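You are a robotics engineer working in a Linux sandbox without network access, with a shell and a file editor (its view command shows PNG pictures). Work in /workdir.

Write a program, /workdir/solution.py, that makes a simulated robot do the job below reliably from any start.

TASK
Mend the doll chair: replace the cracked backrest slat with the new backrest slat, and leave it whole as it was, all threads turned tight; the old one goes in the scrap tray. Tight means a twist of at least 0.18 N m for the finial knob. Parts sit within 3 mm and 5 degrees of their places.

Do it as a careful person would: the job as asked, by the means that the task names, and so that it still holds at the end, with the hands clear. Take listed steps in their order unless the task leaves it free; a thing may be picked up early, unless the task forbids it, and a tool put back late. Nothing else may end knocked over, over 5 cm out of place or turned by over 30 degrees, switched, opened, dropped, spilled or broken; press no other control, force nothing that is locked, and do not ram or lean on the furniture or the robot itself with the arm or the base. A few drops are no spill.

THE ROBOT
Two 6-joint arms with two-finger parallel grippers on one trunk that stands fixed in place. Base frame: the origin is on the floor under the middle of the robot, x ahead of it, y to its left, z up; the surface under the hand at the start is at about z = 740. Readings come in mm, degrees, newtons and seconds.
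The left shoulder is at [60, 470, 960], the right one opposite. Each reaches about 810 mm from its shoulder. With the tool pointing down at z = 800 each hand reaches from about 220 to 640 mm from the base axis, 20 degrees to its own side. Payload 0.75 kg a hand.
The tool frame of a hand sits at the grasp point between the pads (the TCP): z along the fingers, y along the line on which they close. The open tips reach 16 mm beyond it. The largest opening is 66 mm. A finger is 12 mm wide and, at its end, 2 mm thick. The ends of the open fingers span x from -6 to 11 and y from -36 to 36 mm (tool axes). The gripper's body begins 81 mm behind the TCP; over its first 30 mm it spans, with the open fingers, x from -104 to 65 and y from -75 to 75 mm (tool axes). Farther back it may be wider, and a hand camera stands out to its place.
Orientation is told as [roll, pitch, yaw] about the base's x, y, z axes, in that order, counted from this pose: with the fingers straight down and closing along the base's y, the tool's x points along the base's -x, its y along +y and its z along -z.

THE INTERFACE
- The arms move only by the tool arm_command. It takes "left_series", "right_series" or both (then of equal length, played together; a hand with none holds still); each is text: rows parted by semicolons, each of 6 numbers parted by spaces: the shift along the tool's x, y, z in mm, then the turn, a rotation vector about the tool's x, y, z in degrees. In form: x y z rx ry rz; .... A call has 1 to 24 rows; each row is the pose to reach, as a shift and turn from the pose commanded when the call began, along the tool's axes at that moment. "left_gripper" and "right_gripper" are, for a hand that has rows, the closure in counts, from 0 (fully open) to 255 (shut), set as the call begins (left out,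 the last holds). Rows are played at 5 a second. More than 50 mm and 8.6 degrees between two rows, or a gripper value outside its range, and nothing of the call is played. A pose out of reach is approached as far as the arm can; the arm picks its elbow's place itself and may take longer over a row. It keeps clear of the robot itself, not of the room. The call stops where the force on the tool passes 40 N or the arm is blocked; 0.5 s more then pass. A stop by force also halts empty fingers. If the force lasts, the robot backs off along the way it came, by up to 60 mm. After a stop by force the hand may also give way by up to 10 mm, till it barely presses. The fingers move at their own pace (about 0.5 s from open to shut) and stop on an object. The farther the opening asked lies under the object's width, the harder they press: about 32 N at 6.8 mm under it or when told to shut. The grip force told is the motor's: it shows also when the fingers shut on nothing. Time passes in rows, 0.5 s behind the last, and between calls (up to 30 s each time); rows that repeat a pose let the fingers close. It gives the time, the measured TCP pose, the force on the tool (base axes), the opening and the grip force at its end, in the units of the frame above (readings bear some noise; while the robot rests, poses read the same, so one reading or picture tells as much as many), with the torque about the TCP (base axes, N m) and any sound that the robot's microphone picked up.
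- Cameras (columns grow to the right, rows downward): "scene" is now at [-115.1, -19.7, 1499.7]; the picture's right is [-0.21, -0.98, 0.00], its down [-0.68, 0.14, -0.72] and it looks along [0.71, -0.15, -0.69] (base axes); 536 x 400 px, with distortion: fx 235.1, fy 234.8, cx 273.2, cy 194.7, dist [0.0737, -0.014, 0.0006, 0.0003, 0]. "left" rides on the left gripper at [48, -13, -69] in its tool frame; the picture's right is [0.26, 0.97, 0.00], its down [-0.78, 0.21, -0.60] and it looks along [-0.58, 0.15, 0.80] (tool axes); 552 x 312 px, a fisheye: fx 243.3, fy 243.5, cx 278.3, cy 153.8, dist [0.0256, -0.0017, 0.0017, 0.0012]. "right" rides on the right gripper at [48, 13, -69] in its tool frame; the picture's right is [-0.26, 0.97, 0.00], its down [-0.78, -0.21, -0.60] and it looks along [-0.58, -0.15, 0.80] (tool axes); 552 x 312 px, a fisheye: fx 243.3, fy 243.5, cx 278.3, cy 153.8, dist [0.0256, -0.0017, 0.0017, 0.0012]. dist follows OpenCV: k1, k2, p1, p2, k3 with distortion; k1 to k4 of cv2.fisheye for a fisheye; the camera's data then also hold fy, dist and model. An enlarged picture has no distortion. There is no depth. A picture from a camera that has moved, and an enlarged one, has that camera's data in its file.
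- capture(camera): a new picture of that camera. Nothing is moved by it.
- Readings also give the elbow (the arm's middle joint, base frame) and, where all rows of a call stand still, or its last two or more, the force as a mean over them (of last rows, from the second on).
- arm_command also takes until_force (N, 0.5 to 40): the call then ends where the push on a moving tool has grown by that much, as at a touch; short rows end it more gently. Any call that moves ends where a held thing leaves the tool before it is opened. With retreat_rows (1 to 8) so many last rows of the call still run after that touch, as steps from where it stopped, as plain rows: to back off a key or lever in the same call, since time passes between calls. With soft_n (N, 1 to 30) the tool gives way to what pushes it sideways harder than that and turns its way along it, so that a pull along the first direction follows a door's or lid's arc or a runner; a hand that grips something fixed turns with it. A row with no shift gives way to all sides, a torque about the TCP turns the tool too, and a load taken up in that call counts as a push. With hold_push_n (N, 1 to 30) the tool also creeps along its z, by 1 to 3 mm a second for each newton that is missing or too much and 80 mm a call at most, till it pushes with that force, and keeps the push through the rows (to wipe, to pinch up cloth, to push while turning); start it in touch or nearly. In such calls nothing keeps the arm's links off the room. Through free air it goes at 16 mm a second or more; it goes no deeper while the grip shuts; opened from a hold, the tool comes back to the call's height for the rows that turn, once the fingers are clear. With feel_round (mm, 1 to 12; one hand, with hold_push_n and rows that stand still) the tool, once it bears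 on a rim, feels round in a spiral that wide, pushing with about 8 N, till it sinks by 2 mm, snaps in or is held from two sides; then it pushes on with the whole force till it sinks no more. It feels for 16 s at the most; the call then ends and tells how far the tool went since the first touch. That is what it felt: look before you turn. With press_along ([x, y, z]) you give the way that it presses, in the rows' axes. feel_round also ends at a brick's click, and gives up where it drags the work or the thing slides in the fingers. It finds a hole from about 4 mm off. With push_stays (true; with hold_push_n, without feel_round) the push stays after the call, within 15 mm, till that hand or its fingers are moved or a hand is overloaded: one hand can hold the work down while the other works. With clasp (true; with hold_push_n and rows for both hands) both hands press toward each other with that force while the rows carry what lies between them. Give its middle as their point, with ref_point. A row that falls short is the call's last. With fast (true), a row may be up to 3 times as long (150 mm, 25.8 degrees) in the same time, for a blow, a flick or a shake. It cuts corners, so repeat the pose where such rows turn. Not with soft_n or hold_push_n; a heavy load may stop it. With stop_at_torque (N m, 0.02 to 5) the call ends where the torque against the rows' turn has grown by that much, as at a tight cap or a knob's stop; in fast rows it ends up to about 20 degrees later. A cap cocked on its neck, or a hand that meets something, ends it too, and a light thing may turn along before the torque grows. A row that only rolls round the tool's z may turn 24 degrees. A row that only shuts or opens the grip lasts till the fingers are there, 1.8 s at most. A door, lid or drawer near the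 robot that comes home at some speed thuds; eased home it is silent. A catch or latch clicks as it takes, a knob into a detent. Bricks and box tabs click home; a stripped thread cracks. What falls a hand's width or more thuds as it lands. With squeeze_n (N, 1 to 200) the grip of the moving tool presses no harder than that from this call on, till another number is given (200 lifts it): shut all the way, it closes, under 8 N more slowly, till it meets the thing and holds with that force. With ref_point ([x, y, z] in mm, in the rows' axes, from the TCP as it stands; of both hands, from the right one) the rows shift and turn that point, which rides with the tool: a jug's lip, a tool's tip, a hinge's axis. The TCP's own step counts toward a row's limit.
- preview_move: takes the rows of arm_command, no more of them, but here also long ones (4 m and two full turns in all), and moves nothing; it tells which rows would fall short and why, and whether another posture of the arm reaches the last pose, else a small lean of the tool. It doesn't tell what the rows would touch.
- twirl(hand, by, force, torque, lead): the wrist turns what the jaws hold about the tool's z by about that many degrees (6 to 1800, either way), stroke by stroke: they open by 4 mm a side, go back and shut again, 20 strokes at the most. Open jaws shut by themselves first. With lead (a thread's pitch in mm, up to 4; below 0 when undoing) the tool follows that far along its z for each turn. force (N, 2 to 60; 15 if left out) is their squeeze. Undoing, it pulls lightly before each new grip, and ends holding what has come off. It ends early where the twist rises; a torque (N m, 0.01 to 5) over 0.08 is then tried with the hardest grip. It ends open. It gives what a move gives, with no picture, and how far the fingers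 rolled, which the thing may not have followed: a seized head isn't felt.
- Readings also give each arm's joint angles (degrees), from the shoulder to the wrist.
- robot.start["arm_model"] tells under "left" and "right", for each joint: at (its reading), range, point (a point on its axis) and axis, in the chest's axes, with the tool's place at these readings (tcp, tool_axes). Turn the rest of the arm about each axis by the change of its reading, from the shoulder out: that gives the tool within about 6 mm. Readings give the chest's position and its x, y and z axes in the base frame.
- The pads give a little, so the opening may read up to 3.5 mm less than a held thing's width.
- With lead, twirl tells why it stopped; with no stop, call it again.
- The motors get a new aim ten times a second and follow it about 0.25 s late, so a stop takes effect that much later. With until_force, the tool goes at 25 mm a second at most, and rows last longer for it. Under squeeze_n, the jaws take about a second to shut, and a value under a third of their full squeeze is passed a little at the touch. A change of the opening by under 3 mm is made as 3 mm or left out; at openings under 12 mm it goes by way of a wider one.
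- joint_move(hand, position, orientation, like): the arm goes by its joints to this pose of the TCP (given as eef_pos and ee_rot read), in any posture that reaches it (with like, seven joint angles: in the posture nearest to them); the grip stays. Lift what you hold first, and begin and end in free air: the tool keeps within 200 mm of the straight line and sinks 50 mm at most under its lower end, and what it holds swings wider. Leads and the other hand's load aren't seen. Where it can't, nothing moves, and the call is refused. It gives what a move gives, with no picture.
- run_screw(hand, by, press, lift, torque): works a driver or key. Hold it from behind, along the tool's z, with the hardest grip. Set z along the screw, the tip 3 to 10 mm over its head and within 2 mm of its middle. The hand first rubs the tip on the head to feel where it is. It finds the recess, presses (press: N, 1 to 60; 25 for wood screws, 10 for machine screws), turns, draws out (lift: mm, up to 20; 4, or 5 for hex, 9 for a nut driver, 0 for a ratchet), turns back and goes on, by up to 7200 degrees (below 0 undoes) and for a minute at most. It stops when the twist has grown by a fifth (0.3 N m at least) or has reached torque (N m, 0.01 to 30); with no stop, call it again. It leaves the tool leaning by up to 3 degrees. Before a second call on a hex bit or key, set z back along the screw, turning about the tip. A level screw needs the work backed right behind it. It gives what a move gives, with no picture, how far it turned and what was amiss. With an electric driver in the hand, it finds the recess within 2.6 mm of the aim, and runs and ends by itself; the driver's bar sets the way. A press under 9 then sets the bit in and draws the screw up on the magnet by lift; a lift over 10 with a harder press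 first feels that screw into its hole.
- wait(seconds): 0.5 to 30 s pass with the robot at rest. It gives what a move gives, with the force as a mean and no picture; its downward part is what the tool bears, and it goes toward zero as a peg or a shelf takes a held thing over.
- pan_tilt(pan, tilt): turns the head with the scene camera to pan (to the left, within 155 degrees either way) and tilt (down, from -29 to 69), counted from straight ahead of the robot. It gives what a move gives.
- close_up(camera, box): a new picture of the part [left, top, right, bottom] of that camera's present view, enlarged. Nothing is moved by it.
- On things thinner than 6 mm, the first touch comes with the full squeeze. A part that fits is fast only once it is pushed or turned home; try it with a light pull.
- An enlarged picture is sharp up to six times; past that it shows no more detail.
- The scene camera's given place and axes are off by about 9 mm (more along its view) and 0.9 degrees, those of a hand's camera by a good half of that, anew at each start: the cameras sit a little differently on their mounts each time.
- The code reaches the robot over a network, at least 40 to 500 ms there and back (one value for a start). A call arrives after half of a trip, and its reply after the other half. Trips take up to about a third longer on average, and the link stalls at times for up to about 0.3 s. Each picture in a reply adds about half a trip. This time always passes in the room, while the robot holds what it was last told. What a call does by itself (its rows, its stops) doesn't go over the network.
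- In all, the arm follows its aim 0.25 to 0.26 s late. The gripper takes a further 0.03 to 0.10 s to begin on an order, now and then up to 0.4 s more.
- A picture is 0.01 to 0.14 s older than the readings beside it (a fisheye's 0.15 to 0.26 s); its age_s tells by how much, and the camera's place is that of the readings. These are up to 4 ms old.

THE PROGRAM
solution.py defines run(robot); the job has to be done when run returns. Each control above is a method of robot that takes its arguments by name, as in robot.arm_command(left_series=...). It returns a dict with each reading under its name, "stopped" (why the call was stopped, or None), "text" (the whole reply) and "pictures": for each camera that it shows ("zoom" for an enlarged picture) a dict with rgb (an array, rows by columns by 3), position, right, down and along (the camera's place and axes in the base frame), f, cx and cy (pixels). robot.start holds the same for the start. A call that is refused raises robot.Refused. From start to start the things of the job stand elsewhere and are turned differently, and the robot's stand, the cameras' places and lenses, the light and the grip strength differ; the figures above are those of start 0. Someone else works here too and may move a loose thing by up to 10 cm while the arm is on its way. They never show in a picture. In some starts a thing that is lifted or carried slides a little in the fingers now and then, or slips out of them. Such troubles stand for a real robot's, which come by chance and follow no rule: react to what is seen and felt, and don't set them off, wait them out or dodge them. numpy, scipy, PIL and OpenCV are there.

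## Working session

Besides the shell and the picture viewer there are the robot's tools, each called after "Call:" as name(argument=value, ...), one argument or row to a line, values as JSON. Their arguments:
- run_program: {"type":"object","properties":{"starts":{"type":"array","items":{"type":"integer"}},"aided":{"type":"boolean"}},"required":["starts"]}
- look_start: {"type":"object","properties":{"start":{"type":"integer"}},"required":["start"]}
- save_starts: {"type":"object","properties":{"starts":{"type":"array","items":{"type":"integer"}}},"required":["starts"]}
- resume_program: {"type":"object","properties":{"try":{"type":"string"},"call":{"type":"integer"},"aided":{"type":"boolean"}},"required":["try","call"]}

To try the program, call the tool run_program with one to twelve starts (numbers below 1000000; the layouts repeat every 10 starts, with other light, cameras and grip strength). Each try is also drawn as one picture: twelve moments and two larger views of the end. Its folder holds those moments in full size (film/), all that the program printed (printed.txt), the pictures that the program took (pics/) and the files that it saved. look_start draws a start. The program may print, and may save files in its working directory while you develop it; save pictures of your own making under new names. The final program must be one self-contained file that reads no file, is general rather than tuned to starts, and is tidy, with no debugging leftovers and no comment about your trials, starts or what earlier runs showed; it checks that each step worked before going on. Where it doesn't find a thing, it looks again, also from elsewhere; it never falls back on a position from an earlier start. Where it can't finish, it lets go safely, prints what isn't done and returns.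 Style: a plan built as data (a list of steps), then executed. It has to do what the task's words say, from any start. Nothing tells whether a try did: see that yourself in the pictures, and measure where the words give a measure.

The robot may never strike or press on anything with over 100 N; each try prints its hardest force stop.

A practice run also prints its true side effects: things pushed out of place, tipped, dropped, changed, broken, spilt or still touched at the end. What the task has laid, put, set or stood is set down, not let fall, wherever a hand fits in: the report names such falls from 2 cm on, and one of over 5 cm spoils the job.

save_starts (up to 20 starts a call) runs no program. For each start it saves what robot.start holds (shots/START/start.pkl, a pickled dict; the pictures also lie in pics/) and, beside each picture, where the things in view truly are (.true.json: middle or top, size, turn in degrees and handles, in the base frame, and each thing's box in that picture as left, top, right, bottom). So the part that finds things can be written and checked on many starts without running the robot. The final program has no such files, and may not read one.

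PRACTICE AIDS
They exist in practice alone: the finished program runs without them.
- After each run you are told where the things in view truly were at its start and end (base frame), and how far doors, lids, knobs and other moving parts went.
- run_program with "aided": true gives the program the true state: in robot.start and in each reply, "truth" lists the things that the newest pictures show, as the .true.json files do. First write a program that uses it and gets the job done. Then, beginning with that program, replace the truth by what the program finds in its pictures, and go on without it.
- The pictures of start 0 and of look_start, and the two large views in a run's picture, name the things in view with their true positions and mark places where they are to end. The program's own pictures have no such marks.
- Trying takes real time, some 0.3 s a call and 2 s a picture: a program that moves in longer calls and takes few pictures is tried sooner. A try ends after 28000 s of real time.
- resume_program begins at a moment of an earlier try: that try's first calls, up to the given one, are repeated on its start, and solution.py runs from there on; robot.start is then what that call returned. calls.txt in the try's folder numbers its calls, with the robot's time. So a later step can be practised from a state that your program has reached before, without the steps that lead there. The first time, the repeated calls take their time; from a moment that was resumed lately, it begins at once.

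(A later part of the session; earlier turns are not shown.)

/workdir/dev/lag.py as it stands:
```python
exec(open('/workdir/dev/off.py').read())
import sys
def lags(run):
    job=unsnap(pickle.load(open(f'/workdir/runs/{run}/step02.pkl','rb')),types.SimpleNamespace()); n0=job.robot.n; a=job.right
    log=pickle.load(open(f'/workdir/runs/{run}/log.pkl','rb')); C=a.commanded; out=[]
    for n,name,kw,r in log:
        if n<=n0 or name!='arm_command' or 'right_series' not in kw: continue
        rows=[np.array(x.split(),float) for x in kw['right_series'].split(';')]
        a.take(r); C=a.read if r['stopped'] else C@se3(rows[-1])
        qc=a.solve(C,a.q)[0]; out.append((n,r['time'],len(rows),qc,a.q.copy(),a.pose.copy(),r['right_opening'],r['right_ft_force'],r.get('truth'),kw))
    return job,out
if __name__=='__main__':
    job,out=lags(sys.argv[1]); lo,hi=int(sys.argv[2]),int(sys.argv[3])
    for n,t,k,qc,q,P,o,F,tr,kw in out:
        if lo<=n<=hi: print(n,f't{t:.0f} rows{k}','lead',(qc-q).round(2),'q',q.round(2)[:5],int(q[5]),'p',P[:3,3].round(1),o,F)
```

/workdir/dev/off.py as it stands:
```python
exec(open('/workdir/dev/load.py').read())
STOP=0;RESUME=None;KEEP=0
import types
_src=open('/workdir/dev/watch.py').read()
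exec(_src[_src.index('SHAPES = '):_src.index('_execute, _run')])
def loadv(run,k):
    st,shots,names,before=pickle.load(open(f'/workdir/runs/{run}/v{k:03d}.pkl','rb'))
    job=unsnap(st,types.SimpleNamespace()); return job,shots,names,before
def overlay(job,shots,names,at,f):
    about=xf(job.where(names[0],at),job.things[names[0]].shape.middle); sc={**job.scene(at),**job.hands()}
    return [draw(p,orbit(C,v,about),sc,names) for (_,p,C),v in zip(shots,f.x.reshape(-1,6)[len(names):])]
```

View /workdir/pics/s.png

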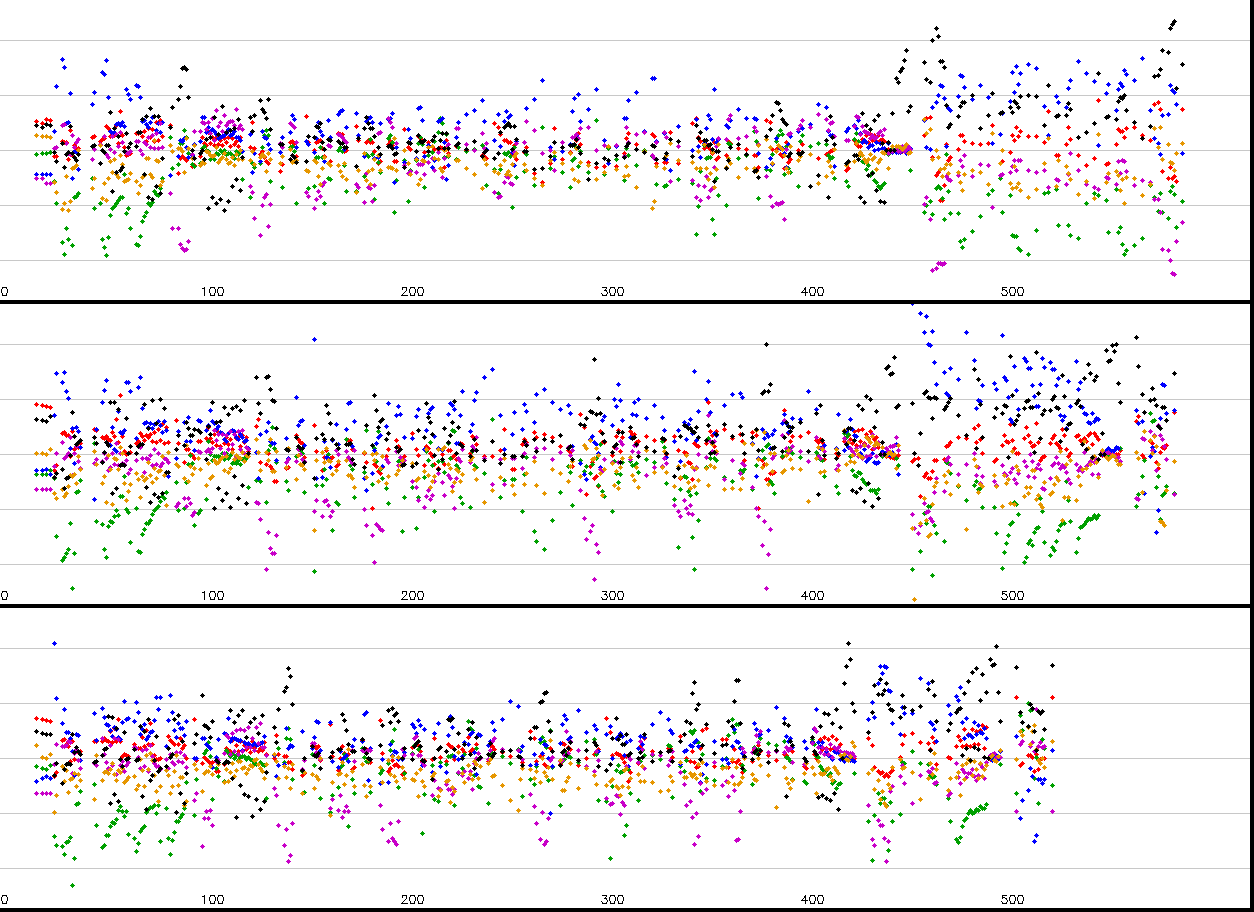

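```bash
cd /workdir; (python3 dev/lag.py 026_start21 257 297; echo; python3 dev/lag.py 026_start22 231 246; echo; python3 dev/lag.py 026_start21 550 571) | sed -E 's/  +/ /g' | cut -c1-135
```

```text
257 t627 rows24 lead [ 0.09 0.04 -0.28 -0.04 -0.11 0.43] q [ 44.31 21.51 60.92 0.71 101.09] 60 p [ 391.7 -146.3 1059.3] 10.8 [-3.0, -3.
258 t628 rows1 lead [-0.17 -0.49 0.16 0.11 -0.06 0.19] q [ 44.27 21.54 60.9 0.58 100.89] 60 p [ 392.8 -146.3 1059.1] 10.8 [1.0, 0.7, 0.
262 t633 rows4 lead [-0.05 -0.38 0.15 0.14 -0.27 -0.03] q [44.06 21.51 64.62 0.59 98. ] 60 p [ 393.4 -148. 1040. ] 10.8 [-1.4, -1.2, -1
263 t636 rows10 lead [ 0.04 -0.07 0.75 0.51 -0.37 -0.03] q [44.23 21.6 64.52 0.46 98.04] 60 p [ 393. -147.2 1039.8] 10.8 [0.3, 0.1, 1.7
267 t644 rows12 lead [-0.43 -0.65 0.92 0.36 -0.52 -0.36] q [44.18 20.97 72.07 1.74 90.49] 60 p [ 390.2 -144.3 1005.5] 10.8 [1.8, 2.5, 5
271 t649 rows6 lead [-0.6 0.41 1.26 -0.07 -0.65 -0.34] q [43.81 20.2 73.23 2.39 89.13] 59 p [ 390.6 -144.9 1005.7] 10.8 [-1.4, 0.7, 11.
275 t654 rows9 lead [-0.24 -0.34 0.04 -0. -0.2 -0.12] q [43.46 21.08 63.42 2.33 99.17] 59 p [ 391.8 -148. 1049.8] 10.8 [-0.3, -0.5, -0.
277 t663 rows15 lead [ 0.38 -0.12 -0.18 -0.37 -0.05 0.14] q [-2.45 -9.05 97.97 0.27 95.24] -1 p [ 370.5 -484.9 1074.6] 10.8 [0.1, -0.6,
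281 t673 rows15 lead [-0.17 -0.41 -0.03 0.13 -0.25 0.04] q [ 43.46 22.12 61.96 0.63 100.69] 59 p [ 396.3 -151.8 1048.9] 10.8 [-2.4, -3.
285 t678 rows4 lead [-0.04 -0.68 0.1 0.08 -0.06 0.08] q [43.13 21.81 66.48 1.54 96.67] 59 p [ 395.7 -151.7 1027.9] 10.8 [0.7, 0.7, -1.2
286 t680 rows10 lead [ 0.07 -0.19 0.7 0.23 -0.35 0.08] q [43.26 21.72 66.38 1.64 96.91] 59 p [ 394.3 -151.1 1029.1] 10.8 [0.9, -0.6, 1.
287 t684 rows10 lead [ 0.22 -0.16 0.94 0.23 -0.53 0.11] q [43.49 21.09 65.12 1.69 97.55] 59 p [ 393.6 -149. 1040.8] 10.8 [-0.6, -0.9, 0
288 t686 rows10 lead [0.17 0.05 0.27 0.28 0.02 0.19] q [43.66 20.87 65.84 1.65 96.92] 59 p [ 392.5 -148.4 1038.9] 10.8 [1.0, 0.9, 2.0]
289 t690 rows10 lead [ 0.31 -0.31 1.01 0.21 -0.57 0.05] q [43.53 21.34 64.73 1.74 97.82] 59 p [ 393.7 -148.2 1040.8] 10.8 [0.1, -1.1, -
290 t692 rows10 lead [ 0.11 -0.03 0.51 0.39 -0.23 -0.07] q [43.82 20.91 65.5 1.53 97.24] 59 p [ 391.8 -147.7 1040.3] 10.8 [-1.8, -0.9, 
294 t698 rows12 lead [-0.24 -0.41 0.74 0.41 -0.29 -0.54] q [43.76 20.87 71.85 2.23 90.53] 59 p [ 391.8 -145. 1007.4] 10.8 [1.7, 2.4, 1.

231 t466 rows3 lead [ 0.18 -0.91 1.13 0.09 -0.37 0.14] q [44.09 22.39 59.37 4.56 98.95] 63 p [ 396.8 -144.1 1058. ] 10.8 [3.8, 2.8, 1.1
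235 t469 rows4 lead [ 0. -0.97 0.4 -0.16 -0.11 -0.04] q [43.98 21.76 64.24 5.06 94.55] 63 p [ 396.4 -143.4 1037.8] 10.8 [1.1, 1.4, -0.6
236 t471 rows10 lead [ 0.31 0.05 0.53 0.13 -0.06 0.06] q [43.91 21.14 64.61 5.02 94.44] 63 p [ 395.7 -145. 1040.9] 10.8 [1.1, 0.5, 1.3]
237 t474 rows10 lead [ 0.26 -0.21 0.97 0.08 -0.28 0.26] q [44.02 21.31 64.25 4.98 94.74] 62 p [ 395.4 -144.3 1041.4] 10.8 [0.2, -0.3, 1
238 t476 rows10 lead [ 0.18 -0.25 1.12 0.3 -0.46 0.06] q [44.07 21.19 64.36 4.71 94.81] 63 p [ 395.3 -145.2 1041.8] 10.8 [0.1, -0.5, 1.
242 t480 rows12 lead [-0.04 -0.35 1.38 -0.08 -0.88 -0.11] q [44.1 21.39 69.98 5.54 89.74] 63 p [ 392.5 -143.5 1010.8] 10.8 [-0.6, 1.8, 
246 t482 rows6 lead [-0.04 0.63 1.54 -0.56 -0.67 0.23] q [44. 20.54 72.14 5.6 87.01] 62 p [ 393.6 -143.3 1006.4] 10.8 [0.2, 0.2, 13.8]

553 t1229 rows14 lead [-0.26 -0.91 1.04 -0.5 -0.58 0.6 ] q [ 35.44 32.04 43.27 0.66 108.06] 52 p [ 468. -180. 1060.9] 24.7 [-1.4, -0.3,
554 t1231 rows4 lead [-0.25 -1.5 1.18 -0.52 -0.42 0.61] q [ 35.41 31.36 48.76 0.68 103.53] 52 p [ 469.7 -179. 1038.8] 24.7 [5.9, 4.2, 1
558 t1236 rows4 lead [ 0.11 -0.72 0.72 -0.62 -0.4 0.56] q [ 34. 31.7 50.95 3.07 102.35] 52 p [ 471.1 -183.1 1024.8] 24.7 [-1.0, -1.4, -
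559 t1238 rows10 lead [ 0.37 -1.5 1.09 -0.21 -0.46 0.89] q [ 33.99 32.1 51.05 2.9 102.37] 52 p [ 471.5 -183.6 1020.7] 24.7 [4.8, 3.5, 1
560 t1242 rows10 lead [ 0.33 -1.41 1.21 -0.42 -0.74 0.96] q [ 34.39 32.14 50.2 3.26 102.91] 52 p [ 469.2 -179.4 1024.8] 24.7 [3.0, 1.5,
561 t1244 rows10 lead [ 0.33 -1.71 1.15 -0.2 -0.54 0.93] q [ 34.39 32.52 50.28 2.92 102.57] 52 p [ 471. -179.6 1021.1] 24.7 [5.8, 2.9, 
562 t1248 rows10 lead [ 0.22 -1.9 1.44 -0.21 -0.98 0.99] q [ 34.5 32.55 49.95 3.02 103.07] 52 p [ 469.6 -179. 1022.5] 24.7 [1.3, 0.0, -
563 t1250 rows10 lead [ 0.39 -1.82 1.38 -0.39 -0.5 0.72] q [ 34.26 32.3 50.16 3.23 102.35] 52 p [ 471.7 -179.1 1023.6] 24.7 [6.3, 4.1, 
567 t1254 rows3 lead [ 0.4 -1.73 1.26 -0.64 -0.51 0.5 ] q [ 34.38 31.94 51.55 3.24 101.77] 52 p [ 469.3 -179.5 1019.6] 24.7 [4.9, 4.0, 
571 t1259 rows4 lead [ 0.27 -1.6 1.66 -0.55 -0.84 0.2 ] q [ 34.39 31.64 53.01 3.11 100.27] 52 p [ 470.1 -179.4 1014.6] 24.7 [5.5, 3.7, 
```

```bash
cd /workdir; cat dev/g4.py | head -40; cat > /tmp/cnt.py <<'EOF'
exec(open('/workdir/dev/lag.py').read().split("if __name__")[0])
for run,spans in (('026_start21',[(382,461)]),('026_start22',[(375,455),(455,566)]),('026_start23',[(360,433),(433,506)])):
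    job,out=lags(run)
    for lo,hi in spans:
        tot=0; prev=None; s=[]
        for n,t,k,qc,q,P,o,F,tr,kw in out:
            if lo<n<=hi and prev is not None:
                rows=np.array([x.split() for x in kw['right_series'].split(';')],float)
                if o<30 and np.abs(rows[:,:5]).max()<1e-6 and q[5]-prev>0.5: tot+=q[5]-prev; s.append(int(tot))
            prev=q[5]
        print(run,s)
EOF
python3 /tmp/cnt.py; grep -h "look ok" runs/026_start2[123]/printed.txt | grep -E "slat|knob|rail" | sed -E 's/chair r[^|]*\| //; s/  +/ /g' | awk '{ if (match($0,/d\[[^]]*\]/)) { s=substr($0,RSTART+2,RLENGTH-3); split(s,a," "); if (a[3]>2.5||a[3]<-2.5||a[5]>3||a[5]<-3||a[1]>3||a[1]<-3) print } }' | cut -c1-150
```

```text
exec(open('/workdir/dev/off.py').read())
for run in ('025_start20','025_start22'):
  job=unsnap(pickle.load(open(f'/workdir/runs/{run}/step12.pkl','rb')),types.SimpleNamespace()); arm=job.right
  W=job.where('chair'); print(W[:3,3],yaw_of(W))
  for nm,x,zs,yaws in (('slat',0,(300,151),(0,180)),('knobL',-75,(300,267),(90,-90)),('knobR',75,(300,267),(90,-90))):
    for yaw in yaws:
        Rf=rz(yaw)@rot((90,0,0))
        G=[W@shift(x,0,z)@pose(Rf.T@rz(180)@DOWN) for z in zs]
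        off=shift(z=30)@G[0]@shift(z=-100)
        pre=pose(rot(90*np.cross(off[:3,2],(0,0,-1)))@off[:3,:3],off[:3,3])
        q=arm.angles(pre); out=[q]
        A=pre; ok=True; minp=999
        for B in (off,*G):
            for u in np.linspace(0,1,16)[1:]:
                q,miss=arm.solve(between(A,B,u),q); minp=min(minp,abs(q[4]))
            A=B; out.append(q)
        print(nm,yaw,*[np.round(o).astype(int) for o in out],'min wrist',round(minp))
026_start21 [89, 402, 716, 1029, 1344, 1658, 1971, 2015, 2156, 2159, 2161, 2163, 2166, 2168, 2170, 2173, 2174]
026_start22 [0, 90, 403, 717, 1031, 1344, 1657, 1836, 1981, 2149, 2159, 2163, 2164, 2167, 2170, 2173, 2174]
026_start22 [88, 402, 715, 1028, 1342, 1521, 1666, 1835, 1980, 2148, 2160, 2163, 2164, 2167, 2170, 2173, 2175, 2178]
026_start23 [89, 403, 716, 1030, 1343, 1657, 1925, 2071, 2165, 2166, 2169, 2170, 2172]
026_start23 [89, 403, 717, 1031, 1344, 1612, 1759, 1926, 2072, 2164, 2165, 2168, 2171, 2173]
 r-270:q-142,T-0.06,o24.6 r-270:q-141,T-0.08,o24.6 r-270:q-142,T-0.07,o24.6 r-270:q-142,T-0.07,o24.8 r-270:q-142,T-0.02,o24.8 r-147:q-19,T-0.04,o24.6 
 v010 c100 t205 look ok | left knob r42/54,s30/33 d[1.9 -0.1 -4.2 -0.1 -5.9 -1.2]
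 v027 c222 t450 look ok | cracked slat r47/67,s51/63 d[1.9 0. -3.3 -1.9 0.5 0.2]
 v028 c228 t460 look ok | cracked slat r162/174 d[-6.6 0.6 -1. 0.5 0.1 0.4]
```

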